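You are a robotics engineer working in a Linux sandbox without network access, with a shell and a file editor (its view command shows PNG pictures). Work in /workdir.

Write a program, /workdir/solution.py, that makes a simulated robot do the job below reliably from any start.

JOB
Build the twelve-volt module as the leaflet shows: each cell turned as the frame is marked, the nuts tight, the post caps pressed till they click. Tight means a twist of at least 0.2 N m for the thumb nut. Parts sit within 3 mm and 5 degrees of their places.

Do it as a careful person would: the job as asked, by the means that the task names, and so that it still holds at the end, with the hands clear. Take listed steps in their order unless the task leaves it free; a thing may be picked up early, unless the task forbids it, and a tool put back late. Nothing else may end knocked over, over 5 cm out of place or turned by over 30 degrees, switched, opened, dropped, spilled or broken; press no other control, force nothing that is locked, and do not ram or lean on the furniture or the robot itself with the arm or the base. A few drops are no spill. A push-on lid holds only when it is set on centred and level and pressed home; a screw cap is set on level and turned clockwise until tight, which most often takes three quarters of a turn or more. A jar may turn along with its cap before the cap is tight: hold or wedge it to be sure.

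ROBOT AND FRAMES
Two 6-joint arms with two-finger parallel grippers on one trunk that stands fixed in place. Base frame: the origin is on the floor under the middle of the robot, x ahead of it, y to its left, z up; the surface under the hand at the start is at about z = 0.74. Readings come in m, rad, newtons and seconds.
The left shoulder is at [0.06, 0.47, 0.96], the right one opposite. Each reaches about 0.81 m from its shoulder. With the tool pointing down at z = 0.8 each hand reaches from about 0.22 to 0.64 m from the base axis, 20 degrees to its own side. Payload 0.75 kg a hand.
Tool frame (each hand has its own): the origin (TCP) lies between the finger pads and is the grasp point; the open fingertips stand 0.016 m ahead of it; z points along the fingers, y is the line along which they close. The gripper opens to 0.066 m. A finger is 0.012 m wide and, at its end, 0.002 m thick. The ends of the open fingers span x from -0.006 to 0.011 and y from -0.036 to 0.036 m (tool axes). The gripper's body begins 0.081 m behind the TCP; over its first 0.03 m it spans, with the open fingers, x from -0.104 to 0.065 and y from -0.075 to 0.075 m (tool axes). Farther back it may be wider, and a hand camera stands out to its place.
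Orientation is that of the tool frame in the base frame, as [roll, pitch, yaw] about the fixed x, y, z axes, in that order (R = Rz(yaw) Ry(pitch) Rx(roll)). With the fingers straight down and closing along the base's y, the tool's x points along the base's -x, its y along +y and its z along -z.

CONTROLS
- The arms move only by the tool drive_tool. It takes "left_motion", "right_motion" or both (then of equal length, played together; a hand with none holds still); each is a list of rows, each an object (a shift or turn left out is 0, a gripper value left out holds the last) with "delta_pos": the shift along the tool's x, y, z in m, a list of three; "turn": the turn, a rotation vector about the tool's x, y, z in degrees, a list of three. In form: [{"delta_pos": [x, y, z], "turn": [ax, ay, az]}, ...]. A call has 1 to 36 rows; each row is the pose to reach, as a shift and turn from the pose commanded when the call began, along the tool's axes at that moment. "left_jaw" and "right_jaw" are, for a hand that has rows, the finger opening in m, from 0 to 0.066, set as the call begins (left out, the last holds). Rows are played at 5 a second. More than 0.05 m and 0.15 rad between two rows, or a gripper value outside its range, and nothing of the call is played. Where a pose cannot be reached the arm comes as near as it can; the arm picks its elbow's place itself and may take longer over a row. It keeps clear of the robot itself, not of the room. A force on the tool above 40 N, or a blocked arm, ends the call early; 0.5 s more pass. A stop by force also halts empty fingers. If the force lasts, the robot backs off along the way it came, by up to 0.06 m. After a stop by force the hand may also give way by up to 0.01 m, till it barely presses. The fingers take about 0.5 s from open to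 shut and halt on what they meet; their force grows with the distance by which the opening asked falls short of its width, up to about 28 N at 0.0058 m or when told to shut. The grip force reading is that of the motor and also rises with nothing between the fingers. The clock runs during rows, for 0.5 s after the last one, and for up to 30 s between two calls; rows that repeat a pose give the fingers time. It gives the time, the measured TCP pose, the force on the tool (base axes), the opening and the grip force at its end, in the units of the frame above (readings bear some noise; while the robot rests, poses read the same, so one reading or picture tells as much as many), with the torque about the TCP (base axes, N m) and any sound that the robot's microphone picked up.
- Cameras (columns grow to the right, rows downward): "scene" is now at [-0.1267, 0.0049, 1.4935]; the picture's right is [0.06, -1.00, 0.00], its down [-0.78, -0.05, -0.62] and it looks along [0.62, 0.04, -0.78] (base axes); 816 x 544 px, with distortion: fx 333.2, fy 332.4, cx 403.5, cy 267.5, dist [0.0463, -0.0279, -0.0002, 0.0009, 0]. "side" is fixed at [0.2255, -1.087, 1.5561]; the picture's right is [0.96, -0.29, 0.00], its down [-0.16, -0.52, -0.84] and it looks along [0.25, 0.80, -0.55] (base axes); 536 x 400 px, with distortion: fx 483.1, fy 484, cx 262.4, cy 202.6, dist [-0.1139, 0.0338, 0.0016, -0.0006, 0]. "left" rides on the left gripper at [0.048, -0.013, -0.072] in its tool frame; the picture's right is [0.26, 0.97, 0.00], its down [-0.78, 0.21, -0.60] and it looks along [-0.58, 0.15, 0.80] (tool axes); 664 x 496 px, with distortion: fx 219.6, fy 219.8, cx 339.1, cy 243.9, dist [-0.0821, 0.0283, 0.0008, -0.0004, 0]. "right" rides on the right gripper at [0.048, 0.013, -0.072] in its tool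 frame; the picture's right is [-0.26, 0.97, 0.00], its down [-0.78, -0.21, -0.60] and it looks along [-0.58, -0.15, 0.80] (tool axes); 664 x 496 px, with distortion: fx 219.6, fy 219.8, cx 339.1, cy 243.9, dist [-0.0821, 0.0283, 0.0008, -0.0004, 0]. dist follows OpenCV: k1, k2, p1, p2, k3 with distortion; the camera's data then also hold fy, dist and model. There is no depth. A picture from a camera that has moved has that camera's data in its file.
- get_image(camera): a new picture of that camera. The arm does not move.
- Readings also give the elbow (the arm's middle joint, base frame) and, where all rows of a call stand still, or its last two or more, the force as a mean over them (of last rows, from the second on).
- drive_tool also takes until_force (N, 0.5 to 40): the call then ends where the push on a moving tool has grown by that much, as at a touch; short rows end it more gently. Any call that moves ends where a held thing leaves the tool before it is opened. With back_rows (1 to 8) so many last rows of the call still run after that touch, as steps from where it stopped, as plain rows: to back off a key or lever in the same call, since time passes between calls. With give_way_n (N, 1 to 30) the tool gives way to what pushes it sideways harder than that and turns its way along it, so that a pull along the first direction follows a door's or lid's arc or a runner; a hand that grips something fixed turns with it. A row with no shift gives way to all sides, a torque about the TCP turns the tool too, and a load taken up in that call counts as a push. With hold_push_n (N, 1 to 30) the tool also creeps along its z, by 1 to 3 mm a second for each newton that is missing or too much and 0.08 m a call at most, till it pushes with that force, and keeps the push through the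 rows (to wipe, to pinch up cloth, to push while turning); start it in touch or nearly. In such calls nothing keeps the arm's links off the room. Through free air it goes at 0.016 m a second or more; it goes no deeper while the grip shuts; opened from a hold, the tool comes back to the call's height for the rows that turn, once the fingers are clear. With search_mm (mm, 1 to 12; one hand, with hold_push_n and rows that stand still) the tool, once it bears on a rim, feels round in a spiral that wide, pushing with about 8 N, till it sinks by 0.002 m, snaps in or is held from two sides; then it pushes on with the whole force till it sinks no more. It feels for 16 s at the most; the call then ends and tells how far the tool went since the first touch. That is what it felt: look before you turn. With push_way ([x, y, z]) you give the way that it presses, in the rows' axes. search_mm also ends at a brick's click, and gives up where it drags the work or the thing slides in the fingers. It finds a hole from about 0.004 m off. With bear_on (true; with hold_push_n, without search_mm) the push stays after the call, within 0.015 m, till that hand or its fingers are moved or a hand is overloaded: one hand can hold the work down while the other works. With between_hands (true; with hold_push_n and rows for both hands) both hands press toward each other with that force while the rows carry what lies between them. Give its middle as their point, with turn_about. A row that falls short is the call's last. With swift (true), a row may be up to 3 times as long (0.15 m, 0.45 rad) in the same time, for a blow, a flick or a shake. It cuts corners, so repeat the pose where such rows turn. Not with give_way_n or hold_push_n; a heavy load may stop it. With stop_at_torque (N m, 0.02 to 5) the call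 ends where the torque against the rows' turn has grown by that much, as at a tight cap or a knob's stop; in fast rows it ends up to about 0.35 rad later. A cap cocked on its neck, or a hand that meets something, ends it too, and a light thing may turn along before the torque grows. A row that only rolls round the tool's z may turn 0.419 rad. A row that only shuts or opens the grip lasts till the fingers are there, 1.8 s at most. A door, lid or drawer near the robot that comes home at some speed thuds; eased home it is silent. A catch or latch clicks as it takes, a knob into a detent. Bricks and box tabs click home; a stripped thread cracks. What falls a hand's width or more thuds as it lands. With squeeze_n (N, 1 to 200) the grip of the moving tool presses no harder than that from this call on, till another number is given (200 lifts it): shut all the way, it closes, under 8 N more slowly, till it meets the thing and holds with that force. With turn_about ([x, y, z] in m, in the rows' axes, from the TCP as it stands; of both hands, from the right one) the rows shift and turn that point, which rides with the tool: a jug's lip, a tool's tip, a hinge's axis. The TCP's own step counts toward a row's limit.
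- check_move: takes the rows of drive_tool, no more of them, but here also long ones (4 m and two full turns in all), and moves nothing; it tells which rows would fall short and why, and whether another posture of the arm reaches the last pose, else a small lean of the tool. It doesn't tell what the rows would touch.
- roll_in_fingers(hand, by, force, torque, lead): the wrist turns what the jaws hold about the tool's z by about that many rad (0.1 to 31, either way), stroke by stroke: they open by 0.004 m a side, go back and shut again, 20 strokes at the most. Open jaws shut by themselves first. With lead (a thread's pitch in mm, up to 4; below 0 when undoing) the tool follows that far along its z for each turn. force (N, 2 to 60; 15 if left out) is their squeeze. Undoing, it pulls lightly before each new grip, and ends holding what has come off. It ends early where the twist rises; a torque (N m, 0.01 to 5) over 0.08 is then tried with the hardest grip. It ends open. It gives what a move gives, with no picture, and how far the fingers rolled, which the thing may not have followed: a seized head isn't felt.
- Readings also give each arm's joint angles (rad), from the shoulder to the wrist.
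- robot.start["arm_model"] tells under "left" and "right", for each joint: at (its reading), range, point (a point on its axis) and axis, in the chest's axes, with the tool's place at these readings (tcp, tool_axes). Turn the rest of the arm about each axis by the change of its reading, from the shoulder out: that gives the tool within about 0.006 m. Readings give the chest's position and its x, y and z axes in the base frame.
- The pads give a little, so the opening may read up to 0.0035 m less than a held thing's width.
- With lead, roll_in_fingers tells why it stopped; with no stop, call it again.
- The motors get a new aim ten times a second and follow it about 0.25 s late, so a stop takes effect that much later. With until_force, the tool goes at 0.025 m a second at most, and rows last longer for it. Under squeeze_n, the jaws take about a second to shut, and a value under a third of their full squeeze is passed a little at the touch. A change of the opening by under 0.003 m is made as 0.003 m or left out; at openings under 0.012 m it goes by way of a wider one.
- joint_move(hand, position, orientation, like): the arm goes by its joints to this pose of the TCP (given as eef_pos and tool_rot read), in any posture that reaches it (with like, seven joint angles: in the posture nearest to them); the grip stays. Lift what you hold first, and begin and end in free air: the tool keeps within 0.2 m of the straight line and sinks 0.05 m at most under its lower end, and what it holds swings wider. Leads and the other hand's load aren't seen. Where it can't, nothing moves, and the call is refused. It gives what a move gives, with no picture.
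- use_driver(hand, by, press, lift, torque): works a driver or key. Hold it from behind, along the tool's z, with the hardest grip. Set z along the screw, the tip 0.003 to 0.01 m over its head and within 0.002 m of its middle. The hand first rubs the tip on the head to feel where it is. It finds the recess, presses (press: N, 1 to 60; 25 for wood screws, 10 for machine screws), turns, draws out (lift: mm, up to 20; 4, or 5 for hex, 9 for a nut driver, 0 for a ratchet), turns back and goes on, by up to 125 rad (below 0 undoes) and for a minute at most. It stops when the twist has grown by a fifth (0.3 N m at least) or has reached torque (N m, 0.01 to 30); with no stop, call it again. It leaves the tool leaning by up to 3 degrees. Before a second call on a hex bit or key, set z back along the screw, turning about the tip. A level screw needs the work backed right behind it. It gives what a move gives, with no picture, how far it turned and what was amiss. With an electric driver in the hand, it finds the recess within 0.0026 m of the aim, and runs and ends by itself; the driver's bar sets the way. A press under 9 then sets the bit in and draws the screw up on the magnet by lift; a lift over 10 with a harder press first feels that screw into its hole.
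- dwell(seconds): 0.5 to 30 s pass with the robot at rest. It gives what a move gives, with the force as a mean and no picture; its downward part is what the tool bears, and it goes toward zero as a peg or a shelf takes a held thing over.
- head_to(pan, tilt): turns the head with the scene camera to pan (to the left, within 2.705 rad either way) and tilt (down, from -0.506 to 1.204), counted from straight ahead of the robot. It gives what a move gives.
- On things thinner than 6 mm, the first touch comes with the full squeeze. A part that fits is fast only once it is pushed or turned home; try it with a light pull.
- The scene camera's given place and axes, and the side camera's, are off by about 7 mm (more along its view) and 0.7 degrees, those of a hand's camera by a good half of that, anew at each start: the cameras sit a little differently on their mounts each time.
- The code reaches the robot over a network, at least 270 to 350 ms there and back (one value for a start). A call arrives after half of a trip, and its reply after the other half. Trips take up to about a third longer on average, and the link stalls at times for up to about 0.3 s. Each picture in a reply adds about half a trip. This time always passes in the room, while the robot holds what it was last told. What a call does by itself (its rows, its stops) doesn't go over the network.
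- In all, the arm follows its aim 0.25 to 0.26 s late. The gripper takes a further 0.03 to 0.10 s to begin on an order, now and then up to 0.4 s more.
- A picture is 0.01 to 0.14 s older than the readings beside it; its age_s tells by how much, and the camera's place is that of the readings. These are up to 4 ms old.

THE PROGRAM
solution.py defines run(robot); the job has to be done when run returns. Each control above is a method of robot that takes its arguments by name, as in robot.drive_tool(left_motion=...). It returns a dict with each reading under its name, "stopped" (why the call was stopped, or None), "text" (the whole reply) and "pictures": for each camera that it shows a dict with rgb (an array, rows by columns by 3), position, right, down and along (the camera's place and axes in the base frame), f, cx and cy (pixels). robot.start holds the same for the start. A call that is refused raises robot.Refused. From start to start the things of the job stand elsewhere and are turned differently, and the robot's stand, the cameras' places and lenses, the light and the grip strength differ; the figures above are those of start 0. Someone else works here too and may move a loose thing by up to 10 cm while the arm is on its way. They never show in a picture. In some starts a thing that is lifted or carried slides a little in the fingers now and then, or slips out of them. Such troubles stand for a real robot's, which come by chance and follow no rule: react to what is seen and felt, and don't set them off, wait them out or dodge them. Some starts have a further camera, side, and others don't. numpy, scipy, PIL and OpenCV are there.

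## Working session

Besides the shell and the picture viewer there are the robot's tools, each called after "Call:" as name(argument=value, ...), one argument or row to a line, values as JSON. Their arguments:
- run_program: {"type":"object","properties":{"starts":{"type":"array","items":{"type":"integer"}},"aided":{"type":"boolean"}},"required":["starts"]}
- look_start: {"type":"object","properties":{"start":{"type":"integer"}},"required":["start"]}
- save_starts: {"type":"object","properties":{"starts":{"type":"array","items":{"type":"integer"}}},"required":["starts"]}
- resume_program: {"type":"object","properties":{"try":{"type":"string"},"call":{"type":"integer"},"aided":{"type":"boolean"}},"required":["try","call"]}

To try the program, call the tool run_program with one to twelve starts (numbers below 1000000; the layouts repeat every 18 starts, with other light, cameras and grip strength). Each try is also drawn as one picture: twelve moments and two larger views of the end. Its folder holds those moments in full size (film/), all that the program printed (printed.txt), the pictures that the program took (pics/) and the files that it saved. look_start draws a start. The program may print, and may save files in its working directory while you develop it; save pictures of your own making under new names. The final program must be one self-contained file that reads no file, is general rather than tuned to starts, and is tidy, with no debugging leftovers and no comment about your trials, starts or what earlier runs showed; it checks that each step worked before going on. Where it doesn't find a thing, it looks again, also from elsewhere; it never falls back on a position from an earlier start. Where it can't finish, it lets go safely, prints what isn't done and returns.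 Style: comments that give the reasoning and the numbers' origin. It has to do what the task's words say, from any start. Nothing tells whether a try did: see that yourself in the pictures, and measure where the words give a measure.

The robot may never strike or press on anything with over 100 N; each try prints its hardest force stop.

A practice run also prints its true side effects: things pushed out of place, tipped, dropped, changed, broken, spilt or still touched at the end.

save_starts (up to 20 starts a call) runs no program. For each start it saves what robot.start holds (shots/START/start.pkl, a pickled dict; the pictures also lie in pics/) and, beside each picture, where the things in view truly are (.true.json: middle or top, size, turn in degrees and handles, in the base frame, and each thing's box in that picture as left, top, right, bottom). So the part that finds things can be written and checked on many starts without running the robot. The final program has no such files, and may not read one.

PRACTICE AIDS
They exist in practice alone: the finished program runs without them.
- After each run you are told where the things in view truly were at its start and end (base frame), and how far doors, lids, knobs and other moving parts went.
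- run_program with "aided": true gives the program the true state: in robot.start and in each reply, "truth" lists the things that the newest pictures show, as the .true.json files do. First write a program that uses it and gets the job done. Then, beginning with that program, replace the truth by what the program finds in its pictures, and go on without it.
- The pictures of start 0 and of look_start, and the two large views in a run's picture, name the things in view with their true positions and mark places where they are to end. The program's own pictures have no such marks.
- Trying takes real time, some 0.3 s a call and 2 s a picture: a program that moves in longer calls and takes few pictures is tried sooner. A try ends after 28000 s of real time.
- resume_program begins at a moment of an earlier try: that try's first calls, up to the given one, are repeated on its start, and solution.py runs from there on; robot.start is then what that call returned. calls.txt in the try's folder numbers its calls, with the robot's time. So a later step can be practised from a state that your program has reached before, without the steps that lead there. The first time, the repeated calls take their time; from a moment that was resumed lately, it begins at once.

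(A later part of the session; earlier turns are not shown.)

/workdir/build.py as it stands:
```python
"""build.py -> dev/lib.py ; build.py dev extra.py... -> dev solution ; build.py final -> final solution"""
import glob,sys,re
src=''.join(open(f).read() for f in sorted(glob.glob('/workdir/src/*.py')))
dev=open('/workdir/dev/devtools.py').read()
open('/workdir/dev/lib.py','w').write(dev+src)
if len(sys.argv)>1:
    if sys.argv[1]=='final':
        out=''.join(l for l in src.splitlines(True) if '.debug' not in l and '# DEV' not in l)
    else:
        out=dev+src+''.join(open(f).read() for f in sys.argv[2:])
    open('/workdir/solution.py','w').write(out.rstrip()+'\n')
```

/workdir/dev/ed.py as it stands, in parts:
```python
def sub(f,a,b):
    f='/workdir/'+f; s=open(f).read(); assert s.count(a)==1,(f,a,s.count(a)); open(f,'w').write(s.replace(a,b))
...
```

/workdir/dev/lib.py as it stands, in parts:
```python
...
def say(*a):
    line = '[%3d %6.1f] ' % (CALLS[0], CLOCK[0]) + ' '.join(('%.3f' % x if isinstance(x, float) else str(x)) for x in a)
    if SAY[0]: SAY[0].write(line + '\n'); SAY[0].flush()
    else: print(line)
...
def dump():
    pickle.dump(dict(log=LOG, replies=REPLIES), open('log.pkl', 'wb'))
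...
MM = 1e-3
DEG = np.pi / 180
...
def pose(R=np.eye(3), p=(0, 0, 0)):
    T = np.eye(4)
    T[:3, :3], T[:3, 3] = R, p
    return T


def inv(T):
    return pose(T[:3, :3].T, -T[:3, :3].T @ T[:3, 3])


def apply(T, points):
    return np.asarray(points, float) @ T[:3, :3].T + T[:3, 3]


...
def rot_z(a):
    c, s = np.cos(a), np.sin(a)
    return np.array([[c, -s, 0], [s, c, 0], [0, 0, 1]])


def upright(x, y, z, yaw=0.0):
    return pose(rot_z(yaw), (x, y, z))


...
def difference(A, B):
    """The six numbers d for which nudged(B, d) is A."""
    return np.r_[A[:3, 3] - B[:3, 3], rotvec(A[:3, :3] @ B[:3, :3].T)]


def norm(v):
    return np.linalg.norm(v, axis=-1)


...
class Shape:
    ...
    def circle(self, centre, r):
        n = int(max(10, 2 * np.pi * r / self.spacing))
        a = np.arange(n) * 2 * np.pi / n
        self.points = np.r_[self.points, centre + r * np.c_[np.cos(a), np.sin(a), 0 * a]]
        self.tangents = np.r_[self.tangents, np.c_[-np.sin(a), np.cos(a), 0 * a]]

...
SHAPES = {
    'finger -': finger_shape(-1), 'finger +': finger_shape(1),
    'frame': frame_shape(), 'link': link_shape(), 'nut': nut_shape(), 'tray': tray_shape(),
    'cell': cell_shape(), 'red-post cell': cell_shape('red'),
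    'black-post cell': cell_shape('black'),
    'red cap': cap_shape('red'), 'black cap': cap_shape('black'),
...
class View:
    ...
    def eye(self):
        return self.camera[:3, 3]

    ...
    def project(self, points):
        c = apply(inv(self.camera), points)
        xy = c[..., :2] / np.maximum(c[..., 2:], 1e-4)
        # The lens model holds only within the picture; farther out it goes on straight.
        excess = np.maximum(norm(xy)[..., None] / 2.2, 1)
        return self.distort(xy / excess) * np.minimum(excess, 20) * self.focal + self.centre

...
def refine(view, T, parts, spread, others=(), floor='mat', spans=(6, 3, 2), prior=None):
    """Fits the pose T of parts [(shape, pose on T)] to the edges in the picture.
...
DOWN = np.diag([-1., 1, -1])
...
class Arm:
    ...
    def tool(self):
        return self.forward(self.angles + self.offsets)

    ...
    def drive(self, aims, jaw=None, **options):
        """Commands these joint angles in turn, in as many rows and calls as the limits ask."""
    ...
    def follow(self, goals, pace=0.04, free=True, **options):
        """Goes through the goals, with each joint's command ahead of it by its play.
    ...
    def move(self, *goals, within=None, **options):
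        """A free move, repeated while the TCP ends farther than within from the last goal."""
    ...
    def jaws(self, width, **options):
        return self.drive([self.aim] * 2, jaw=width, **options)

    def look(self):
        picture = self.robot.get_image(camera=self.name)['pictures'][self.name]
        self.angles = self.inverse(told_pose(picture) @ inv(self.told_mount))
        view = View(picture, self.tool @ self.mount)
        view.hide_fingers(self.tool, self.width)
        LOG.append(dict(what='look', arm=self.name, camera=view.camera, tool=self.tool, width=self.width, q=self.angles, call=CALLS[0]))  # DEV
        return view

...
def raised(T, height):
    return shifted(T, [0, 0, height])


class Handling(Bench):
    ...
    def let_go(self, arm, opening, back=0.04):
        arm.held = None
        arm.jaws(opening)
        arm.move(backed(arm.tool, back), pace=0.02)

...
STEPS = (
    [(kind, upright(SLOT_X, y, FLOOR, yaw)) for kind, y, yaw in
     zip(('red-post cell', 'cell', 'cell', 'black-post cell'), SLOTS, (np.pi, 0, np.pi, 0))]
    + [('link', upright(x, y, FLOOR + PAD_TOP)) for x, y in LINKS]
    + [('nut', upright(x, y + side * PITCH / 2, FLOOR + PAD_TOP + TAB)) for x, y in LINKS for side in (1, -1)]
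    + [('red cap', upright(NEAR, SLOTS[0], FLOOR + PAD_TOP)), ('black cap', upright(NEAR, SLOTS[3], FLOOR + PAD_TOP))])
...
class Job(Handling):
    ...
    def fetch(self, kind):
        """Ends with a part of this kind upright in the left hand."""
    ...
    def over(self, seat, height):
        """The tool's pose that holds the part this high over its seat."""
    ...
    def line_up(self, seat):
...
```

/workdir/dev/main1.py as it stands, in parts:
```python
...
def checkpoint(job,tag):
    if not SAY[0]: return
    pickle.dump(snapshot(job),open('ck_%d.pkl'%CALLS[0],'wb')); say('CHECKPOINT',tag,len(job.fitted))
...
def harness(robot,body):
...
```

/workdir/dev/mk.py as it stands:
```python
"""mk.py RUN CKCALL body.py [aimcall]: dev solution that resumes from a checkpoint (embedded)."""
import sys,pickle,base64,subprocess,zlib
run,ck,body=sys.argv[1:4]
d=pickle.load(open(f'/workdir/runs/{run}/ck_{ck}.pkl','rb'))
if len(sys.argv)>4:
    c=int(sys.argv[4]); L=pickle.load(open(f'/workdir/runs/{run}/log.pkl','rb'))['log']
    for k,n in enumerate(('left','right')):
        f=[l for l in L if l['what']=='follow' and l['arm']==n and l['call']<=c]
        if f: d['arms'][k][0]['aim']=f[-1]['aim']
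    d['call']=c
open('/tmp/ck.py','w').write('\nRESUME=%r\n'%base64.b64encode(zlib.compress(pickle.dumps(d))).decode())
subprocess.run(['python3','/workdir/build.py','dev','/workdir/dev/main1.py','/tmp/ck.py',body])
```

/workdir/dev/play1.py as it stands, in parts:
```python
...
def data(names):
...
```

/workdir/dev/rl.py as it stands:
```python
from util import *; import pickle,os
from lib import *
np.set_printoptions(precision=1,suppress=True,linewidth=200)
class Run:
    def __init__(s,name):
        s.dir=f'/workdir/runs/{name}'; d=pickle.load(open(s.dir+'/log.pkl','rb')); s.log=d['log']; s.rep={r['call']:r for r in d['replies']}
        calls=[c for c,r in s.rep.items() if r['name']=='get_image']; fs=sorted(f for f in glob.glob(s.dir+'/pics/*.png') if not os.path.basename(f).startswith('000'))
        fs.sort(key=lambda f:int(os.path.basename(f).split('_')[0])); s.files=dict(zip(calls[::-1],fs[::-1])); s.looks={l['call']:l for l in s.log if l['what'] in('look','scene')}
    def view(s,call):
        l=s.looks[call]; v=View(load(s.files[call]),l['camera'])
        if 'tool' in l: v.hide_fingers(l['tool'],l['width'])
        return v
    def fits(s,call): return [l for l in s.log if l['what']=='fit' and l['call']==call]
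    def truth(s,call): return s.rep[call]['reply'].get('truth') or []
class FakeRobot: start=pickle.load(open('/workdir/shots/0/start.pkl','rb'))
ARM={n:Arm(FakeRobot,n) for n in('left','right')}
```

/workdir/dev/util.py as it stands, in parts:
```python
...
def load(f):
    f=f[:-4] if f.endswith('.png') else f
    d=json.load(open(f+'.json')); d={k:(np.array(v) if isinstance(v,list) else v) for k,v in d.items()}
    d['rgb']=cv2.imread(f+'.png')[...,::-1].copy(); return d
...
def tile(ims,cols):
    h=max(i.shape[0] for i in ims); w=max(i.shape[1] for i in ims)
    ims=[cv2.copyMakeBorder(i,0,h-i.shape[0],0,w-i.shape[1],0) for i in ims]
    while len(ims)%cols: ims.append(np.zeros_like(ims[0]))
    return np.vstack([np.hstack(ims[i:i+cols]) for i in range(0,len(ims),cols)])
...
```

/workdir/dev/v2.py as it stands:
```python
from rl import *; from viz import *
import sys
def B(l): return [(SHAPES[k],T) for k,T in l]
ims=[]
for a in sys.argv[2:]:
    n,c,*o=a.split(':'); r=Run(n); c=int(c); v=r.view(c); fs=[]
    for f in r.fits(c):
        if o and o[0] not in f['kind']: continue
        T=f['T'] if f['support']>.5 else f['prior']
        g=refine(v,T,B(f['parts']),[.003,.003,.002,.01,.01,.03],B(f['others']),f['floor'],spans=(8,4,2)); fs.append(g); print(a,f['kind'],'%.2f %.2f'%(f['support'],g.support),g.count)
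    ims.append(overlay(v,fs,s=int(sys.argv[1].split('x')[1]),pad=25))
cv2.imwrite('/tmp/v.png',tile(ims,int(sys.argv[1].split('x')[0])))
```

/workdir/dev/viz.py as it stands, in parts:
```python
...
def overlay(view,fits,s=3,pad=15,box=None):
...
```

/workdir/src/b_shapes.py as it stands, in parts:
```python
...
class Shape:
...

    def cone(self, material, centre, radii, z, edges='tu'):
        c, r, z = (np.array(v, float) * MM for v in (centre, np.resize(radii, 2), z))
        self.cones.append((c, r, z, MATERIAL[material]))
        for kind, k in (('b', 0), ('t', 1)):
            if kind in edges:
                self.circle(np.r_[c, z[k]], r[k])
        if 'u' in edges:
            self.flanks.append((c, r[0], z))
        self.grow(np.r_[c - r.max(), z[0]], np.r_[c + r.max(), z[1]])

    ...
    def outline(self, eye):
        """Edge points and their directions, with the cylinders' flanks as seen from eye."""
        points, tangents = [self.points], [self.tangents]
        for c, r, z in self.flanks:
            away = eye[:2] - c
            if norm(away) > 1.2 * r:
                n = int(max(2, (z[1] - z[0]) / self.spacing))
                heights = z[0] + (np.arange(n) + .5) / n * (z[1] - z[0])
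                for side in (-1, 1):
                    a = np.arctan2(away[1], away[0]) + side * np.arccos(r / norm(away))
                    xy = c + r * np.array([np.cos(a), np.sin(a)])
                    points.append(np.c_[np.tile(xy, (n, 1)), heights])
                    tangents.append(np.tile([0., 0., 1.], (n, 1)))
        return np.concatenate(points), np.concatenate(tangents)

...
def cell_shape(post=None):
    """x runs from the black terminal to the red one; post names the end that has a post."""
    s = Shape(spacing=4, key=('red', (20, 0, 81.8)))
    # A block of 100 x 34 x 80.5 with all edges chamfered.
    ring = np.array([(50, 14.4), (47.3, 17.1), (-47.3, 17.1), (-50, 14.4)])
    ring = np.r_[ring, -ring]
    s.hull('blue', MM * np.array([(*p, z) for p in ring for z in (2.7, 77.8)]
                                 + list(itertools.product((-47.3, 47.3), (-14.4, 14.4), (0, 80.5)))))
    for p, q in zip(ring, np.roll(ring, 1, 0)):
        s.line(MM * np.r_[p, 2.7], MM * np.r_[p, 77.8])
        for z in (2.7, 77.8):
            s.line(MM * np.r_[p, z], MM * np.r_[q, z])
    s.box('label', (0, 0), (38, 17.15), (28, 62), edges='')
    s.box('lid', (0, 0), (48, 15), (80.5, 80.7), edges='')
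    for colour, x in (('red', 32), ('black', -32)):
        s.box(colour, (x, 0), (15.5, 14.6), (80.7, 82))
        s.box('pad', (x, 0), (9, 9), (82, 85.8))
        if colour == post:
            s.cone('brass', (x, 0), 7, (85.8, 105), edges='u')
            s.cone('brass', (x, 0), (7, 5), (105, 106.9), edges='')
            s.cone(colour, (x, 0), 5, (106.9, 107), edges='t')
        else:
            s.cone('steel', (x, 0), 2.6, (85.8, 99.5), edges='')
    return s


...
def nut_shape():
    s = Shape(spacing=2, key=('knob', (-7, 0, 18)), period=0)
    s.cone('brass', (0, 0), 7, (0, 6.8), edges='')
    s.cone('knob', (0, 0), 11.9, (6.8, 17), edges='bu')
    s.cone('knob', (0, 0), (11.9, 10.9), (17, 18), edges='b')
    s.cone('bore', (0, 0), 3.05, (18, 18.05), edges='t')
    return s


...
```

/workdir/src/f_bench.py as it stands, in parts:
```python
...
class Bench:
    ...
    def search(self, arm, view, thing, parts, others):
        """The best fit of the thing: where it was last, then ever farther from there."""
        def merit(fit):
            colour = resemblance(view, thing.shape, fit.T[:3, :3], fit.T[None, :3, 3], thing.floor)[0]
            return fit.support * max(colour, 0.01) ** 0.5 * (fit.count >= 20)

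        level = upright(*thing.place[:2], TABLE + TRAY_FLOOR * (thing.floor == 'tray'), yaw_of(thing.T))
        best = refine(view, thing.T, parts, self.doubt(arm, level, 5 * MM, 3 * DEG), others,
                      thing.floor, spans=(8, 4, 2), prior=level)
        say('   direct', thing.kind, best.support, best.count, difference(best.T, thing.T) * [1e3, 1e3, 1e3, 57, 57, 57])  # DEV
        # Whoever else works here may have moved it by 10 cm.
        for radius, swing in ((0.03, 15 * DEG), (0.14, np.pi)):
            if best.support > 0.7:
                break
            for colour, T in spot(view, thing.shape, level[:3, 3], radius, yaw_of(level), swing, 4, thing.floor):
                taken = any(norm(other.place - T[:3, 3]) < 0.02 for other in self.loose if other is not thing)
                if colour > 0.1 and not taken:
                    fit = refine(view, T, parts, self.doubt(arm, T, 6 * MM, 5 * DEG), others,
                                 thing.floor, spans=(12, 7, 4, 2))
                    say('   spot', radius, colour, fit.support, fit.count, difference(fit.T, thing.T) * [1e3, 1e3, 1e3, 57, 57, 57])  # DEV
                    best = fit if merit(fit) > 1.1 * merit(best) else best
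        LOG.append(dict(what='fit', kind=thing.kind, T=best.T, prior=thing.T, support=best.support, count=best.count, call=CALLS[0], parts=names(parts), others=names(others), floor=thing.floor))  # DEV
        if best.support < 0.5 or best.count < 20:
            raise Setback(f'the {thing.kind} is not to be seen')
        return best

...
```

View /tmp/v.png

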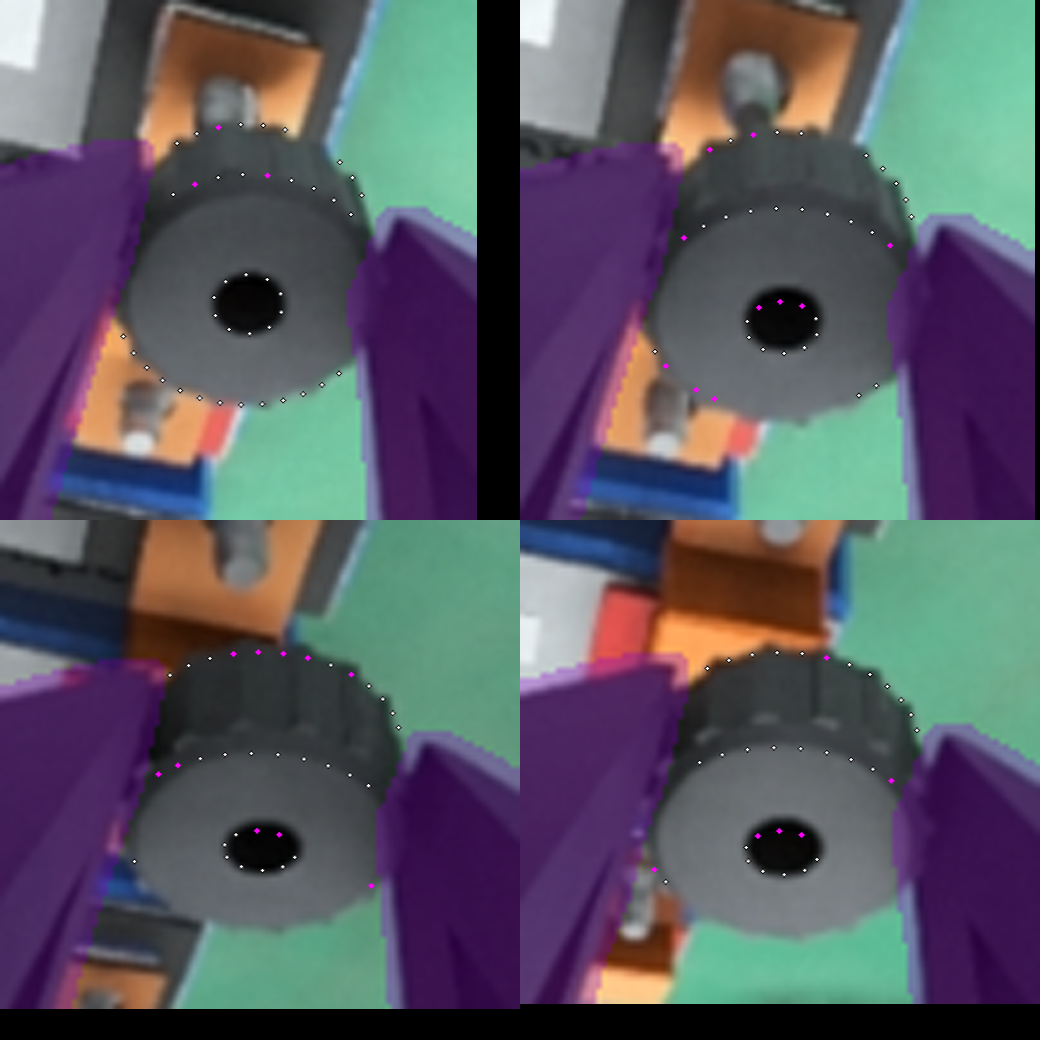

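```bash
cd /workdir/dev; cat > nut1.py <<'EOF'
from rl import *; from viz import *
import sys
ck=pickle.load(open('/workdir/runs/016_start0/ck_311.pkl','rb'))
F=ck['things'][ck['frame']]['T']; parts=[(SHAPES['frame'],np.eye(4))]+[(SHAPES[ck['things'][i]['kind']],ck['things'][i]['local']) for i in ck['fitted']]
seat=STEPS[7][1]; data=[]
for n in('017_start0','018_start0','019_start0'):
    r=Run(n)
    for c in sorted(r.files):
        if n!='017_start0' and c%6>1: continue
        v=r.view(c); t=[t for t in r.truth(c) if 'nut' in t['name'] and t['centre'][2]>.8]
        if not t: continue
        h=t[0]['centre'][2]-.846
        g=refine(v,F,parts,[.003,.003,.002,.01,.01,.02],[(SHAPES['nut'],F@raised(seat,h))],spans=(6,3,2))
        # the nearest cell alone
        g2=refine(v,g.T,[parts[1]],[.001,.001,.001,.01,.01,.01],[(s,g.T@T) for s,T in parts[2:]+parts[:1]]+[(SHAPES['nut'],g.T@raised(seat,h))],spans=(3,2))
        T=g2.T@raised(seat,h)
        f=refine(v,T,[(SHAPES['nut'],np.eye(4))],[.002,.002,.003,1e-3,1e-3,1e-3],[(s,g.T@L) for s,L in parts],spans=(6,3,2))
        print(n,c,'%.2f %.2f %.2f'%(g.support,g2.support,f.support),h*1e3,difference(g2.T,g.T)[:3]*1e3,difference(f.T,T)[:3]*1e3,'tip depth',18-(apply(inv(f.T)@r.looks[c]['tool'],[0,0,.016])[2]*1e3).round(1))
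        data.append((n,c,g.T,T))
pickle.dump(data,open('/tmp/nutdata.pkl','wb'))
EOF
python3 nut1.py
```

```text
017_start0 313 0.64 0.81 0.84 6.000000000000005 [ 0.3  0.3 -0.1] [ 0.5 -0.   1.2] tip depth 6.800000000000001
017_start0 315 0.62 0.75 0.88 6.000000000000005 [-0.3  0.  -0.2] [ 0.9 -0.2  2.1] tip depth 9.9
017_start0 317 0.65 0.83 0.89 5.000000000000004 [ 0.6  0.4 -0.1] [ 0.5 -0.1  1.6] tip depth 9.6
017_start0 319 0.61 0.72 0.90 5.000000000000004 [-0.   0.  -0.2] [ 0.8 -0.3  2.3] tip depth 10.4
017_start0 321 0.63 0.81 0.86 5.000000000000004 [0.5 0.4 0.1] [ 0.2 -0.   0.2] tip depth 9.8
017_start0 324 0.62 0.81 0.82 4.0000000000000036 [0.7 0.3 0.3] [ 0.4 -0.   0.3] tip depth 10.0
017_start0 327 0.61 0.77 0.87 3.0000000000000027 [0.3 0.3 0.1] [ 0.4 -0.   0.9] tip depth 9.5
017_start0 330 0.60 0.77 0.78 2.0000000000000018 [ 0. -0. -0.] [ 0.3 -0.   0.9] tip depth 9.1
017_start0 333 0.61 0.77 0.79 1.0000000000000009 [ 0.1  0.  -0.1] [ 0.3 -0.1  0.9] tip depth 8.4
017_start0 336 0.62 0.56 0.72 0.0 [ 0.  -0.2 -1.6] [0.5 0.4 2.7] tip depth 6.4
018_start0 313 0.61 0.91 0.84 2.0000000000000018 [-0.7 -0.9  0.6] [-0.5 -0.3  0.2] tip depth 6.5
018_start0 318 0.53 0.61 0.83 1.0000000000000009 [ 0.3 -0.9  0.1] [-0.2  1.1 -0.7] tip depth 11.7
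018_start0 324 0.50 0.81 0.95 1.0000000000000009 [ 2.  -1.2  0.2] [-0.1  0.5 -0.5] tip depth 11.8
018_start0 330 0.62 0.91 0.93 0.0 [ 0.6 -0.9  0.5] [ 0.  -0.3  2. ] tip depth 12.0
018_start0 336 0.65 0.91 0.95 0.0 [-0.2 -0.3  0.4] [-0.3 -0.5  2.1] tip depth 12.3
018_start0 342 0.56 0.88 0.95 0.0 [ 0.1 -1.   1.2] [-0.3 -0.1  1.6] tip depth 12.0
019_start0 348 0.49 0.57 0.83 0.0 [ 0.2 -0.5 -1.4] [-0.   0.2  1.2] tip depth 12.9
019_start0 354 0.51 0.89 0.91 0.0 [ 0.9 -1.7  0.3] [-0.3  0.5  0.1] tip depth 13.0
019_start0 360 0.53 0.90 0.93 0.0 [-0.2 -1.1  0.2] [ 0.1 -0.1  1.4] tip depth 13.2
019_start0 366 0.60 0.83 0.93 0.0 [-0.4 -0.   0.1] [ 0.  -0.5  2. ] tip depth 13.4
019_start0 372 0.54 0.87 1.00 0.0 [-0.6  0.2  0. ] [-0.2 -0.5  2.1] tip depth 13.6
```

```bash
cd /workdir/dev; cat > nut2.py <<'EOF'
from rl import *; from viz import *
ck=pickle.load(open('/workdir/runs/016_start0/ck_311.pkl','rb'))
parts=[(SHAPES['frame'],np.eye(4))]+[(SHAPES[ck['things'][i]['kind']],ck['things'][i]['local']) for i in ck['fitted']]
data=pickle.load(open('/tmp/nutdata.pkl','rb')); ims=[]
for n,c,F,T in [data[3],data[17]]:
    v=Run(n).view(c)
    g=refine(v,F,parts,[.001,.001,.001,.01,.01,.02],[(SHAPES['nut'],T)],spans=(3,2))
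    ims.append(overlay(v,[g],s=900,pad=10))
cv2.imwrite('/tmp/v.png',tile(ims,2))
EOF
python3 nut2.py
```

```text
(no output)
```

View /tmp/v.png

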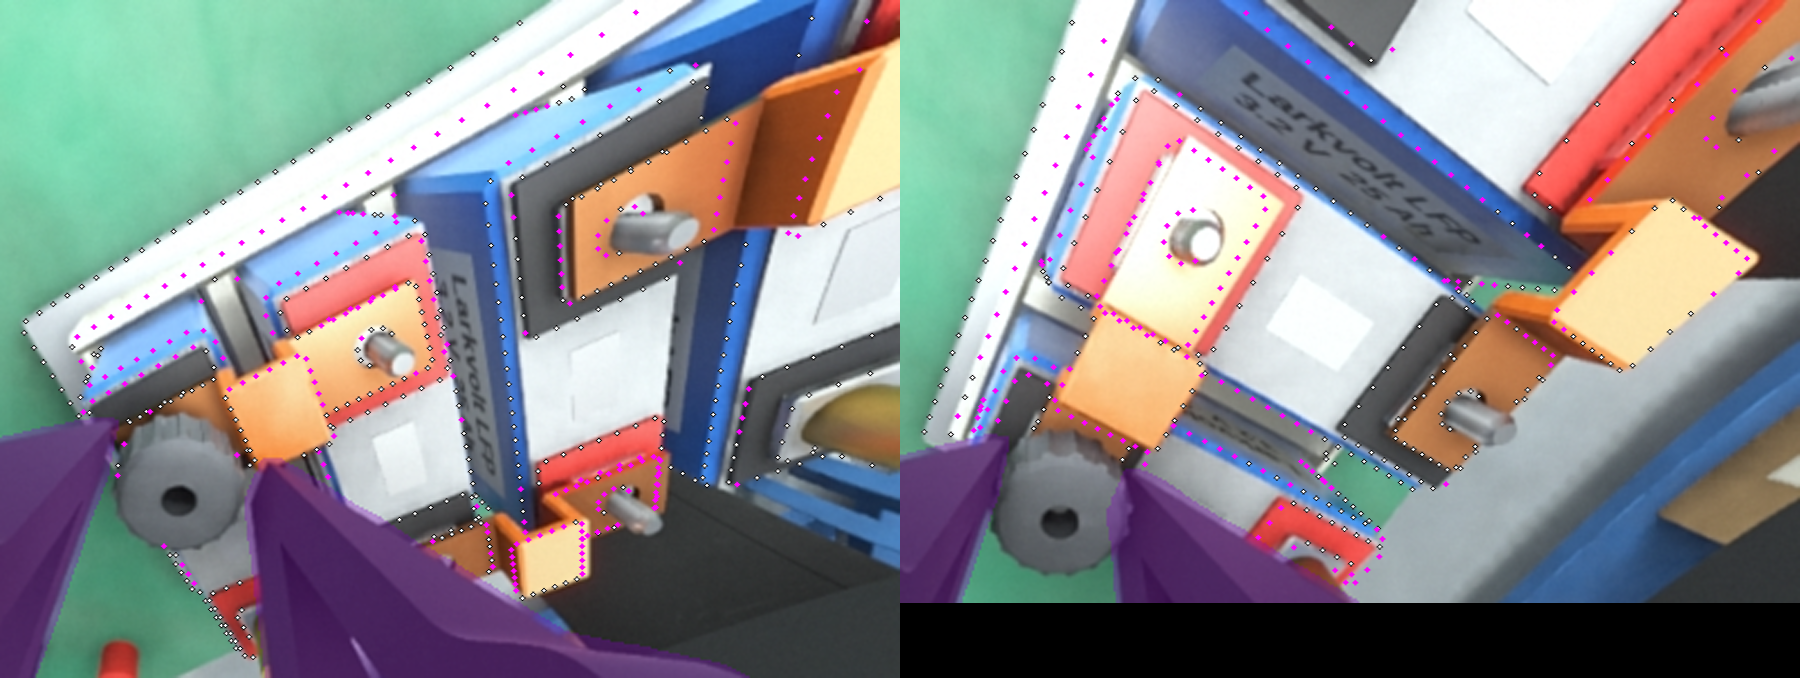

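```bash
cd /workdir/dev; cat > nut3.py <<'EOF'
from rl import *; from viz import *
data=pickle.load(open('/tmp/nutdata.pkl','rb')); ims=[]
import sys
C=eval(sys.argv[1])
for k in (0,2,4,8,13,20):
    n,c,F,T=data[k]; v=Run(n).view(c); a=np.linspace(0,6.283,37)
    mid=v.project(apply(T,[[0,0,.012]]))[0].round().astype(int); s=7; h=36
    im=cv2.resize(v.rgb[mid[1]-h:mid[1]+h,mid[0]-h:mid[0]+h,::-1],None,fx=s,fy=s,interpolation=cv2.INTER_CUBIC)
    im=np.uint8(255*(im/255.)**.7)
    for (r,z),col in zip(C,((0,0,255),(0,255,0),(255,0,0),(0,255,255),(255,0,255))):
        for p in v.project(apply(T,np.c_[r*np.cos(a),r*np.sin(a),z+0*a]*1e-3)):
            cv2.circle(im,tuple(np.round(((p-mid+h+.5)*s-.5)*8).astype(int)),10,col,-1,cv2.LINE_AA,3)
    ims.append(im)
cv2.imwrite('/tmp/v.png',tile(ims,3))
EOF
python3 nut3.py "[(3.05,18),(10.9,18),(11.9,17),(11.9,6.8)]"
```

```text
(no output)
```

View /tmp/v.png

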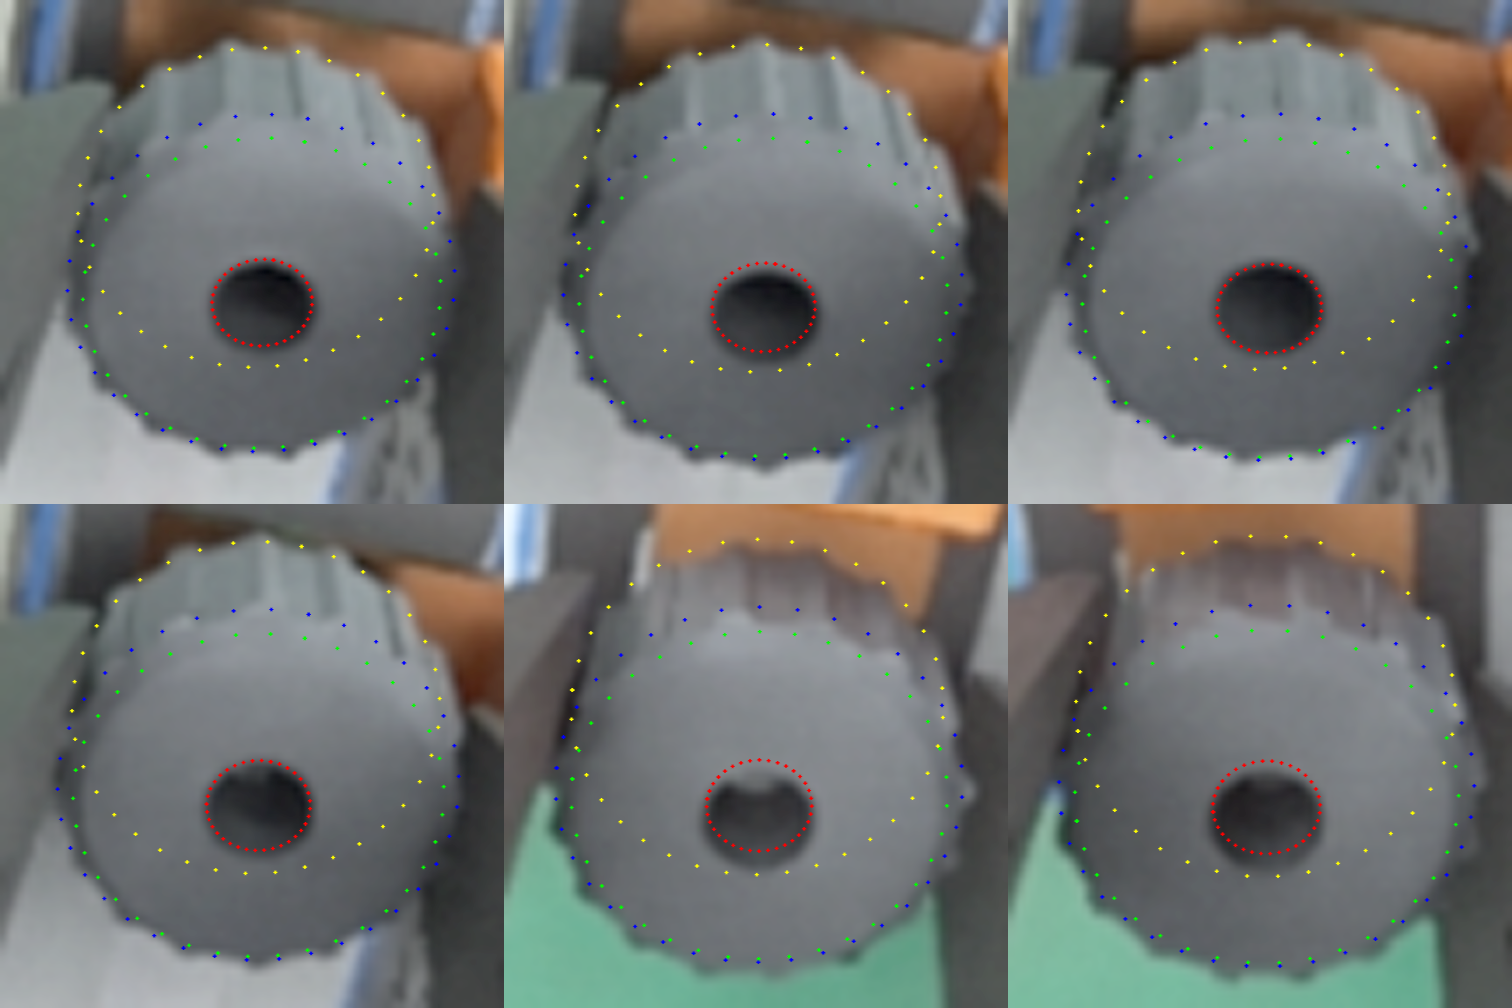

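```bash
cd /workdir; cat dev/ed.py; python3 - <<'EOF'
import sys; sys.path.insert(0,'/workdir/dev')
from ed import *
f='/workdir/src/b_shapes.py'
s=open(f).read()
s=s.replace('''    def cone(self, material, centre, radii, z, edges='tu'):
        c, r, z''','''    def cone(self, material, centre, radii, z, edges='tu'):
        """edges: top, bottom, upright flanks, and the far half of the top alone."""
        c, r, z''')
s=s.replace("self.flanks.append((c, r[0], z))","self.flanks.append((c, r[0], z, 'f' in edges))")
s=s.replace('''        for c, r, z in self.flanks:
            away = eye[:2] - c
            if norm(away) > 1.2 * r:
''','''        for c, r, z, far_rim in self.flanks:
            away = eye[:2] - c
            if far_rim:
                a = np.arctan2(away[1], away[0]) + np.linspace(90, 270, int(np.pi * r / self.spacing)) * DEG
                points.append(np.c_[c + r * np.c_[np.cos(a), np.sin(a)], np.full(len(a), z[1])])
                tangents.append(np.c_[-np.sin(a), np.cos(a), 0 * a])
            if norm(away) > 1.2 * r:
''')
s=s.replace('''    s.cone('knob', (0, 0), 11.9, (6.8, 17), edges='bu')
    s.cone('knob', (0, 0), (11.9, 10.9), (17, 18), edges='b')
''','''    # The shading on its rounded rim changes with the light; only the outline is to be trusted.
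    s.cone('knob', (0, 0), 12.15, (6.8, 17.2), edges='buf')
    s.cone('knob', (0, 0), (11, 9.5), (17.2, 18), edges='')
''')
s=s.replace("s.cone('steel', (x, 0), 2.6, (85.8, 99.5), edges='')","s.cone('steel', (x, 0), 2.75, (85.8, 99.2), edges='uf')")
open(f,'w').write(s)
EOF
python3 build.py; cd dev; python3 nut1.py | cut -c1-120; python3 v2.py 2x520 020_start0:315:nut 020_start0:322:nut 020_start0:332:nut 020_start0:343:nut
```

```text
def sub(f,a,b):
    f='/workdir/'+f; s=open(f).read(); assert s.count(a)==1,(f,a,s.count(a)); open(f,'w').write(s.replace(a,b))
def between(f,a,b,new):
    f='/workdir/'+f; s=open(f).read(); assert s.count(a)==1,(f,a,s.count(a)); i=s.index(a); j=s.index(b,i) if b else len(s); open(f,'w').write(s[:i]+new+s[j:])
017_start0 313 0.66 0.81 0.97 6.000000000000005 [ 0.4  0.3 -0.1] [-0.1 -0.1  0. ] tip depth 5.6
017_start0 315 0.63 0.75 0.96 6.000000000000005 [-0.2  0.1 -0.2] [0.2 0.3 0.5] tip depth 8.3
017_start0 317 0.66 0.83 1.00 5.000000000000004 [0.7 0.4 0. ] [-0.3 -0.2  0.1] tip depth 8.2
017_start0 319 0.62 0.73 0.98 5.000000000000004 [-0.   0.1 -0.3] [0.1 0.2 0.6] tip depth 8.8
017_start0 321 0.65 0.81 1.00 5.000000000000004 [0.5 0.4 0.1] [-0.4 -0.1 -1. ] tip depth 8.7
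017_start0 324 0.63 0.80 1.00 4.0000000000000036 [0.6 0.3 0.3] [-0.3 -0.1 -0.9] tip depth 8.7
017_start0 327 0.64 0.77 0.97 3.0000000000000027 [0.4 0.4 0.2] [-0.4 -0.1 -0.5] tip depth 8.2
017_start0 330 0.61 0.78 0.86 2.0000000000000018 [-0.  -0.   0.1] [-0.6 -0.1 -0.7] tip depth 7.5
017_start0 333 0.61 0.78 0.84 1.0000000000000009 [-0.  -0.2  0.1] [-0.3 -0.2 -0.3] tip depth 7.199999999999999
017_start0 336 0.64 0.54 0.77 0.0 [ 0.1 -0.1 -1.5] [ 0.2 -0.7  0.9] tip depth 4.6
018_start0 313 0.62 0.92 0.97 2.0000000000000018 [-0.7 -0.9  0.5] [-0.1  0.2 -1.4] tip depth 4.9
018_start0 318 0.53 0.55 0.91 1.0000000000000009 [ 0.6 -0.9  0.3] [-0.4  1.5 -2.1] tip depth 10.5
018_start0 324 0.49 0.81 0.97 1.0000000000000009 [ 2.1 -1.2  0.3] [-0.3  1.1 -1.7] tip depth 10.6
018_start0 330 0.63 0.91 0.94 0.0 [ 0.5 -0.9  0.5] [-0.   0.4  0.7] tip depth 10.6
018_start0 336 0.65 0.91 0.97 0.0 [-0.3 -0.2  0.3] [-0.1  0.3  0.5] tip depth 10.7
018_start0 342 0.58 0.89 0.97 0.0 [-0.  -1.1  1.1] [0.1 0.4 0.3] tip depth 10.6
019_start0 348 0.48 0.59 0.94 0.0 [ 0.3 -0.6 -1.3] [-0.2  0.7  0.1] tip depth 11.8
019_start0 354 0.50 0.89 0.94 0.0 [ 0.9 -1.7  0.3] [-0.5  1.1 -1.1] tip depth 11.7
019_start0 360 0.51 0.90 0.94 0.0 [-0.2 -1.2  0.3] [0.  0.5 0.2] tip depth 12.0
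019_start0 366 0.58 0.82 0.97 0.0 [-0.5 -0.2  0.2] [0.1 0.2 0.7] tip depth 12.1
019_start0 372 0.57 0.87 1.00 0.0 [-0.7 -0.2  0.1] [-0.1  0.2  0.7] tip depth 12.2
020_start0:315:nut nut 0.90 0.94 32
020_start0:322:nut nut 0.74 0.81 31
020_start0:332:nut nut 0.73 0.75 36
020_start0:343:nut nut 0.82 0.85 33
```

```bash
cd /workdir; python3 - <<'EOF'
import sys; sys.path.insert(0,'/workdir/dev')
from ed import *
sub('src/f_bench.py',"            if best.support > 0.7:\n                break\n","""            # Seen from close by, the parts' play on the frame costs it some of its edges.
            if best.support > (0.55 if thing is self.frame and self.fitted else 0.7):
                break
""")
EOF
cat > dev/exp9.py <<'EOF'
def cap_truth(job,seat,name):
    p=(job.frame.T@seat)[:3,3]; c=[t for t in job.robot.truth if name in t['name']]
    t=min(c,key=lambda t:norm(np.array(t['centre'])-p)) if c else None
    return t and ((np.array(t['centre'])-p-[0,0,.013])*1e3,t['yaw'],t['tilt'])
def body(job):
    A=job.left
    for k in (13,14):
        kind,seat=STEPS[k]; grasp=job.fetch(kind); job.line_up(seat); checkpoint(job,'lined')
        local=A.held.local
        def show(tag,r):
            A.look(); say(tag,'tool',difference(A.tool@local,job.frame.T@seat)[:3]*1e3,'w %.4f'%A.width,r['left_force'],r['left_moment'],'truth',cap_truth(job,seat,kind.replace(' ',' post ')))
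        for h in (12,4,-2):
            r=A.follow([job.over(seat,h*MM)],pace=.006,free=False); show('down %d'%h,r)
        checkpoint(job,'down')
        if k==13:
            for f in (10,18,30):
                r=A.drive([A.aim]*12,hold_push_n=f); show('push %d'%f,r)
        job.let_go(A,.03,.035); A.look()
        T=job.frame.T@raised(seat,.026+.012+.016)@pose(rot_z(-np.pi/2)@DOWN,(0,0,0))@upright(-.003,0,0)
        A.move(T,jaw=.008,within=1.2*MM); local=upright(.003,0,.016+.026); show('over',A.jaws(.008))
        r=A.follow([raised(T,-.013)],pace=.006,free=False); show('touch',r)
        for f in (10,20,30):
            r=A.drive([A.aim]*15,hold_push_n=f); show('push %d'%f,r)
        A.move(raised(A.tool,.04)); show('up',r)
def run(robot): harness(robot,body)
EOF
python3 dev/mk.py 015_start0 278 dev/exp9.py
```

```text
(no output)
```

Call:
resume_program(
  try="015_start0",
  call=278,
  aided=true,
)

```text
start 0: the program ran to its end; ended at 680 s after 80 calls; force stops 1, the hardest at 43 N; side effects: none; picture: runs/021_start0/film.png
truly, at the start (base frame, m): module frame middle [0.538, 0.013, 0.762], turned -97.0 degrees; red-post cell middle [0.657, 0.208, 0.793], turned -78.0 degrees; two-stud cell middle [0.573, 0.277, 0.79], turned 82.0 degrees; two-stud cell middle [0.585, 0.367, 0.79], turned -96.0 degrees; black-post cell middle [0.719, 0.408, 0.793], turned -74.0 degrees; sleeved copper link middle [0.649, -0.275, 0.747], turned -112.0 degrees; sleeved copper link middle [0.625, -0.39, 0.747], turned -76.0 degrees; sleeved copper link middle [0.438, -0.364, 0.747], turned -71.0 degrees; thumb nut middle [0.522, -0.168, 0.753], turned -89.0 degrees; thumb nut middle [0.522, -0.218, 0.753], turned -89.0 degrees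; thumb nut middle [0.523, -0.268, 0.753], turned -89.0 degrees; thumb nut middle [0.574, -0.168, 0.753], turned -89.0 degrees; thumb nut middle [0.574, -0.218, 0.753], turned -89.0 degrees; thumb nut middle [0.575, -0.268, 0.753], turned -89.0 degrees; red post cap middle [0.403, 0.116, 0.753], turned -88.0 degrees; black post cap middle [0.39, 0.047, 0.753], turned -106.0 degrees
truly, at the end (base frame, m): module frame middle [0.398, 0.17, 0.762], turned -98.0 degrees; red-post cell middle [0.415, 0.237, 0.802], turned -98.0 degrees; two-stud cell middle [0.408, 0.192, 0.799], turned 82.0 degrees; two-stud cell middle [0.402, 0.147, 0.799], turned -98.0 degrees; black-post cell middle [0.396, 0.1, 0.802], turned 82.0 degrees; sleeved copper link middle [0.374, 0.173, 0.842], turned -98.0 degrees; sleeved copper link middle [0.431, 0.118, 0.842], turned 82.0 degrees; sleeved copper link middle [0.444, 0.209, 0.842], turned 82.0 degrees; thumb nut middle [0.522, -0.168, 0.753], turned -89.0 degrees; thumb nut middle [0.522, -0.218, 0.753], turned -89.0 degrees; thumb nut middle [0.523, -0.268, 0.753], turned -89.0 degrees; thumb nut middle [0.574, -0.168, 0.753], turned -89.0 degrees; thumb nut middle [0.574, -0.218, 0.753], turned -89.0 degrees; thumb nut middle [0.575, -0.268, 0.753], turned -89.0 degrees; red post cap middle [0.384, 0.242, 0.848], turned -142.0 degrees; black post cap middle [0.364, 0.105, 0.848], turned -153.0 degrees
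ended well at 679.8 358
```

```bash
cd /workdir; cut -c1-260 runs/021_start0/say.txt
```

```text
[278    0.0] take red cap [320.91 359.27 740.  ]
[280  566.4]    direct red cap 0.932 74 [-0.53  0.3   2.62  0.23 -0.06  0.  ]
[282  568.5]    direct red cap 0.947 75 [ 0.34 -0.06 -1.19  0.02  0.35  0.03]
[287  575.6]    at grasp red cap [-0.45 -0.34  0.37  0.1   0.1   0.08]
[288  577.1]    shut 0.021 28.400
[290  581.2]    direct frame 0.737 510 [-0.16  0.43  1.07 -0.36 -0.24  0.11]
[290  581.2]    held red cap 0.944 36 [-0.95  0.12  1.4  -0.88  0.31  0.  ]
[290  581.2]    line up [ 1.62 -2.44 20.99  0.32 -0.78 -0.09]
[292  583.5]    direct frame 0.693 473 [-0.28 -0.19  0.12  0.03  0.04  0.09]
[292  583.5]    held red cap 0.919 37 [-0.1  -0.16  0.55  0.53  0.29 -0.01]
[292  583.5]    line up [ 0.8   0.7  -1.06  0.36  0.18 -0.15]
[294  585.6]    direct frame 0.700 474 [ 0.4  -0.08 -0.06  0.17 -0.13  0.01]
[294  585.6]    held red cap 0.944 36 [-0.15  0.07  0.19  0.01 -0.21  0.  ]
[294  585.6]    line up [ 0.    0.03  0.19 -0.7   0.19  0.26]
[294  585.6] CHECKPOINT lined 7
[296  588.1] down 12 tool [-0.02  0.46 12.95] w 0.0206 [2.4, -0.4, 2.9] [0.08, 0.26, 0.01] truth (array([-0.01,  1.23, 13.4 ]), -143.0, 0)
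[298  590.1] down 4 tool [-0.66 -0.49  3.81] w 0.0206 [1.2, -0.4, 4.2] [0.22, 0.19, -0.02] truth (array([-1.01,  0.23,  4.4 ]), -143.0, 0)
[300  591.8] down -2 tool [-0.5   0.3  -0.46] w 0.0206 [1.7, -1.5, 6.7] [0.21, 0.21, -0.03] truth (array([-0.01,  1.23,  0.4 ]), -143.0, 1)
[300  591.8] CHECKPOINT down 7
[302  595.6] push 10 tool [ 0.34 -0.11 -0.64] w 0.0206 [-2.7, 0.8, 11.9] [0.13, 0.09, -0.02] truth (array([-0.01,  1.23,  0.4 ]), -143.0, 1)
[303  599.3] TEXT drive_tool heard: snap
[304  599.3] push 18 tool [ 1.04 -0.63 -2.77] w 0.0203 [-5.3, 2.2, 23.6] [0.33, 0.45, 0.05] truth (array([-0.01,  1.23, -0.6 ]), -143.0, 0)
[305  603.4] STOPPED drive_tool stopped in row 12 (left hand): the force on the tool passed its limit at 43 N (the readings are from after the stop); the commanded pose is now the measured one
[305  603.4] TEXT drive_tool stops so far: 1, the hardest at 43 N | stopped in row 12 (left hand): the force on the tool passed its limit at 43 N (the readings are from after the stop); the commanded pose is now the measured one
[306  603.4] push 30 tool [  0.63  -1.71 -18.67] w 0.0203 [-1.2, 0.4, 4.5] [-0.05, 0.02, 0.07] truth (array([-0.01,  1.23, -0.6 ]), -142.0, 0)
[307  605.4] TEXT drive_tool stops so far: 1, the hardest at 43 N
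[308  607.0] TEXT drive_tool stops so far: 1, the hardest at 43 N
[310  609.0] TEXT drive_tool stops so far: 1, the hardest at 43 N
[311  610.2] TEXT drive_tool stops so far: 1, the hardest at 43 N
[312  610.2] over tool [ 1.02  0.07 12.25] w 0.0086 [-5.5, 5.4, -0.7] [-0.19, -0.13, 0.03] truth (array([-0.01,  1.23, -0.6 ]), -142.0, 0)
[313  612.6] TEXT drive_tool stops so far: 1, the hardest at 43 N
[314  612.6] touch tool [ 0.45 -0.32 -0.64] w 0.0086 [2.0, -0.5, 4.1] [0.16, 0.3, 0.04] truth (array([-0.01,  1.23, -0.6 ]), -142.0, 0)
[315  617.0] TEXT drive_tool stops so far: 1, the hardest at 43 N
[316  617.0] push 10 tool [ 1.26 -0.63 -0.48] w 0.0090 [-0.9, 1.0, 13.3] [0.11, 0.29, 0.03] truth (array([-0.01,  1.23, -0.6 ]), -142.0, 0)
[317  621.4] TEXT drive_tool stops so far: 1, the hardest at 43 N
[318  621.4] push 20 tool [ 1.93 -1.06 -0.7 ] w 0.0096 [-1.6, 3.1, 22.2] [0.23, 0.47, 0.03] truth (array([-0.01,  0.23, -0.6 ]), -142.0, 0)
[319  625.7] TEXT drive_tool stops so far: 1, the hardest at 43 N
[320  625.7] push 30 tool [ 2.91 -1.41 -0.96] w 0.0104 [-5.7, 3.0, 33.5] [0.38, 0.66, 0.03] truth (array([ 0.99,  0.23, -0.6 ]), -142.0, 1)
[321  627.9] TEXT drive_tool stops so far: 1, the hardest at 43 N
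[322  627.9] up tool [-1.63  1.14 17.  ] w 0.0086 [-5.7, 3.0, 33.5] [0.38, 0.66, 0.03] truth (array([ 0.99,  1.23, -0.6 ]), -142.0, 0)
[322  627.9] take black cap [360.66 400.03 740.  ]
[323  632.4] TEXT drive_tool stops so far: 1, the hardest at 43 N
[324  632.4]    direct black cap 0.932 73 [-0.09 -0.02 -0.64 -0.02  0.22  0.  ]
[325  634.4] TEXT drive_tool stops so far: 1, the hardest at 43 N
[326  634.4]    direct black cap 0.907 75 [ 0.07  0.21  0.1  -0.01  0.21 -0.01]
[327  636.4] TEXT drive_tool stops so far: 1, the hardest at 43 N
[327  636.4]    at grasp black cap [-0.88  0.62  0.05 -0.06 -0.26 -0.11]
[328  637.8] TEXT drive_tool stops so far: 1, the hardest at 43 N
[328  637.8]    shut 0.022 28.300
[329  642.6] TEXT drive_tool stops so far: 1, the hardest at 43 N
[330  642.6]    direct frame 0.668 639 [-0.46 -0.44  0.18 -0.08  0.54 -0.22]
[330  642.6]    held black cap 0.730 37 [ 1.64 -1.1  -0.55  2.21  2.11 -0.08]
[330  642.6]    line up [-1.05  1.72 20.37  2.67  1.28  0.11]
[331  644.9] TEXT drive_tool stops so far: 1, the hardest at 43 N
[332  644.9]    direct frame 0.653 568 [ 0.16  0.46  0.15 -0.01 -0.01 -0.05]
[332  644.9]    held black cap 0.865 37 [-1.69  0.92  1.16 -1.68 -2.05  0.  ]
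[332  644.9]    line up [ 0.23 -0.79 -2.28 -2.16 -1.08  0.3 ]
[333  647.1] TEXT drive_tool stops so far: 1, the hardest at 43 N
[334  647.1]    direct frame 0.663 591 [-0.03 -0.33  0.07  0.05 -0.03  0.05]
[334  647.1]    held black cap 0.816 38 [ 0.    0.34  0.39 -0.78  0.95  0.01]
[334  647.1]    line up [-0.12  0.65 -0.12  0.96 -1.11 -0.19]
[335  649.1] TEXT drive_tool stops so far: 1, the hardest at 43 N
[336  649.1]    direct frame 0.678 587 [-0.07  0.08 -0.07  0.03  0.02 -0.02]
[336  649.1]    held black cap 0.868 38 [-0.15 -0.    0.05 -0.01 -0.38  0.  ]
[336  649.1]    line up [ 0.52  0.25  0.55 -0.18 -0.19 -0.19]
[336  649.1] CHECKPOINT lined 7
[337  651.6] TEXT drive_tool stops so far: 1, the hardest at 43 N
[338  651.6] down 12 tool [ 0.3  -0.08 12.43] w 0.0217 [1.2, -2.5, 4.8] [0.18, 0.16, -0.04] truth (array([-0.29,  2.  , 13.76]), -158.0, 1)
[339  653.5] TEXT drive_tool stops so far: 1, the hardest at 43 N
[340  653.5] down 4 tool [ 0.24 -0.16  3.87] w 0.0217 [1.5, -2.6, 3.6] [0.13, 0.2, 0.04] truth (array([-0.29,  1.  ,  4.76]), -158.0, 1)
[341  655.3] TEXT drive_tool stops so far: 1, the hardest at 43 N
[342  655.3] down -2 tool [ 0.43 -0.55 -0.43] w 0.0217 [2.3, -3.9, 9.1] [0.23, 0.25, 0.03] truth (array([-0.29,  1.  ,  0.76]), -158.0, 1)
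[342  655.3] CHECKPOINT down 7
[343  657.3] TEXT drive_tool stops so far: 1, the hardest at 43 N
[344  659.0] TEXT drive_tool stops so far: 1, the hardest at 43 N
[346  660.9] TEXT drive_tool stops so far: 1, the hardest at 43 N
[347  662.2] TEXT drive_tool stops so far: 1, the hardest at 43 N
[348  662.2] over tool [ 0.5   0.48 11.72] w 0.0073 [-5.2, 7.0, 0.3] [0.1, 0.17, -0.01] truth (array([-1.29,  1.  ,  0.76]), -153.0, 0)
[349  664.5] TEXT drive_tool stops so far: 1, the hardest at 43 N
[350  664.5] touch tool [-0.68 -0.71  1.06] w 0.0073 [2.0, -3.1, 7.1] [0.17, 0.23, 0.0] truth (array([-0.29,  1.  ,  0.76]), -153.0, 0)
[351  668.9] TEXT drive_tool stops so far: 1, the hardest at 43 N
[352  668.9] push 10 tool [-0.15 -1.32  0.91] w 0.0073 [2.0, -1.1, 13.0] [0.24, 0.24, 0.01] truth (array([-0.29, -0.  ,  0.76]), -153.0, 1)
[353  673.3] TEXT drive_tool heard: snap | stops so far: 1, the hardest at 43 N
[354  673.3] push 20 tool [ 0.27 -1.71 -0.07] w 0.0083 [-1.8, 4.2, 22.7] [0.47, 0.45, 0.01] truth (array([-0.29,  1.  , -0.24]), -153.0, 0)
[355  677.7] TEXT drive_tool stops so far: 1, the hardest at 43 N
[356  677.7] push 30 tool [ 1.55 -2.38 -0.11] w 0.0091 [-4.6, 6.3, 33.6] [0.73, 0.58, 0.03] truth (array([-0.29, -0.  , -0.24]), -153.0, 0)
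[357  679.8] TEXT drive_tool stops so far: 1, the hardest at 43 N
[358  679.8] up tool [-1.28  0.78 11.27] w 0.0073 [-4.6, 6.3, 33.6] [0.73, 0.58, 0.03] truth (array([-0.29,  1.  , -0.24]), -153.0, 0)
```

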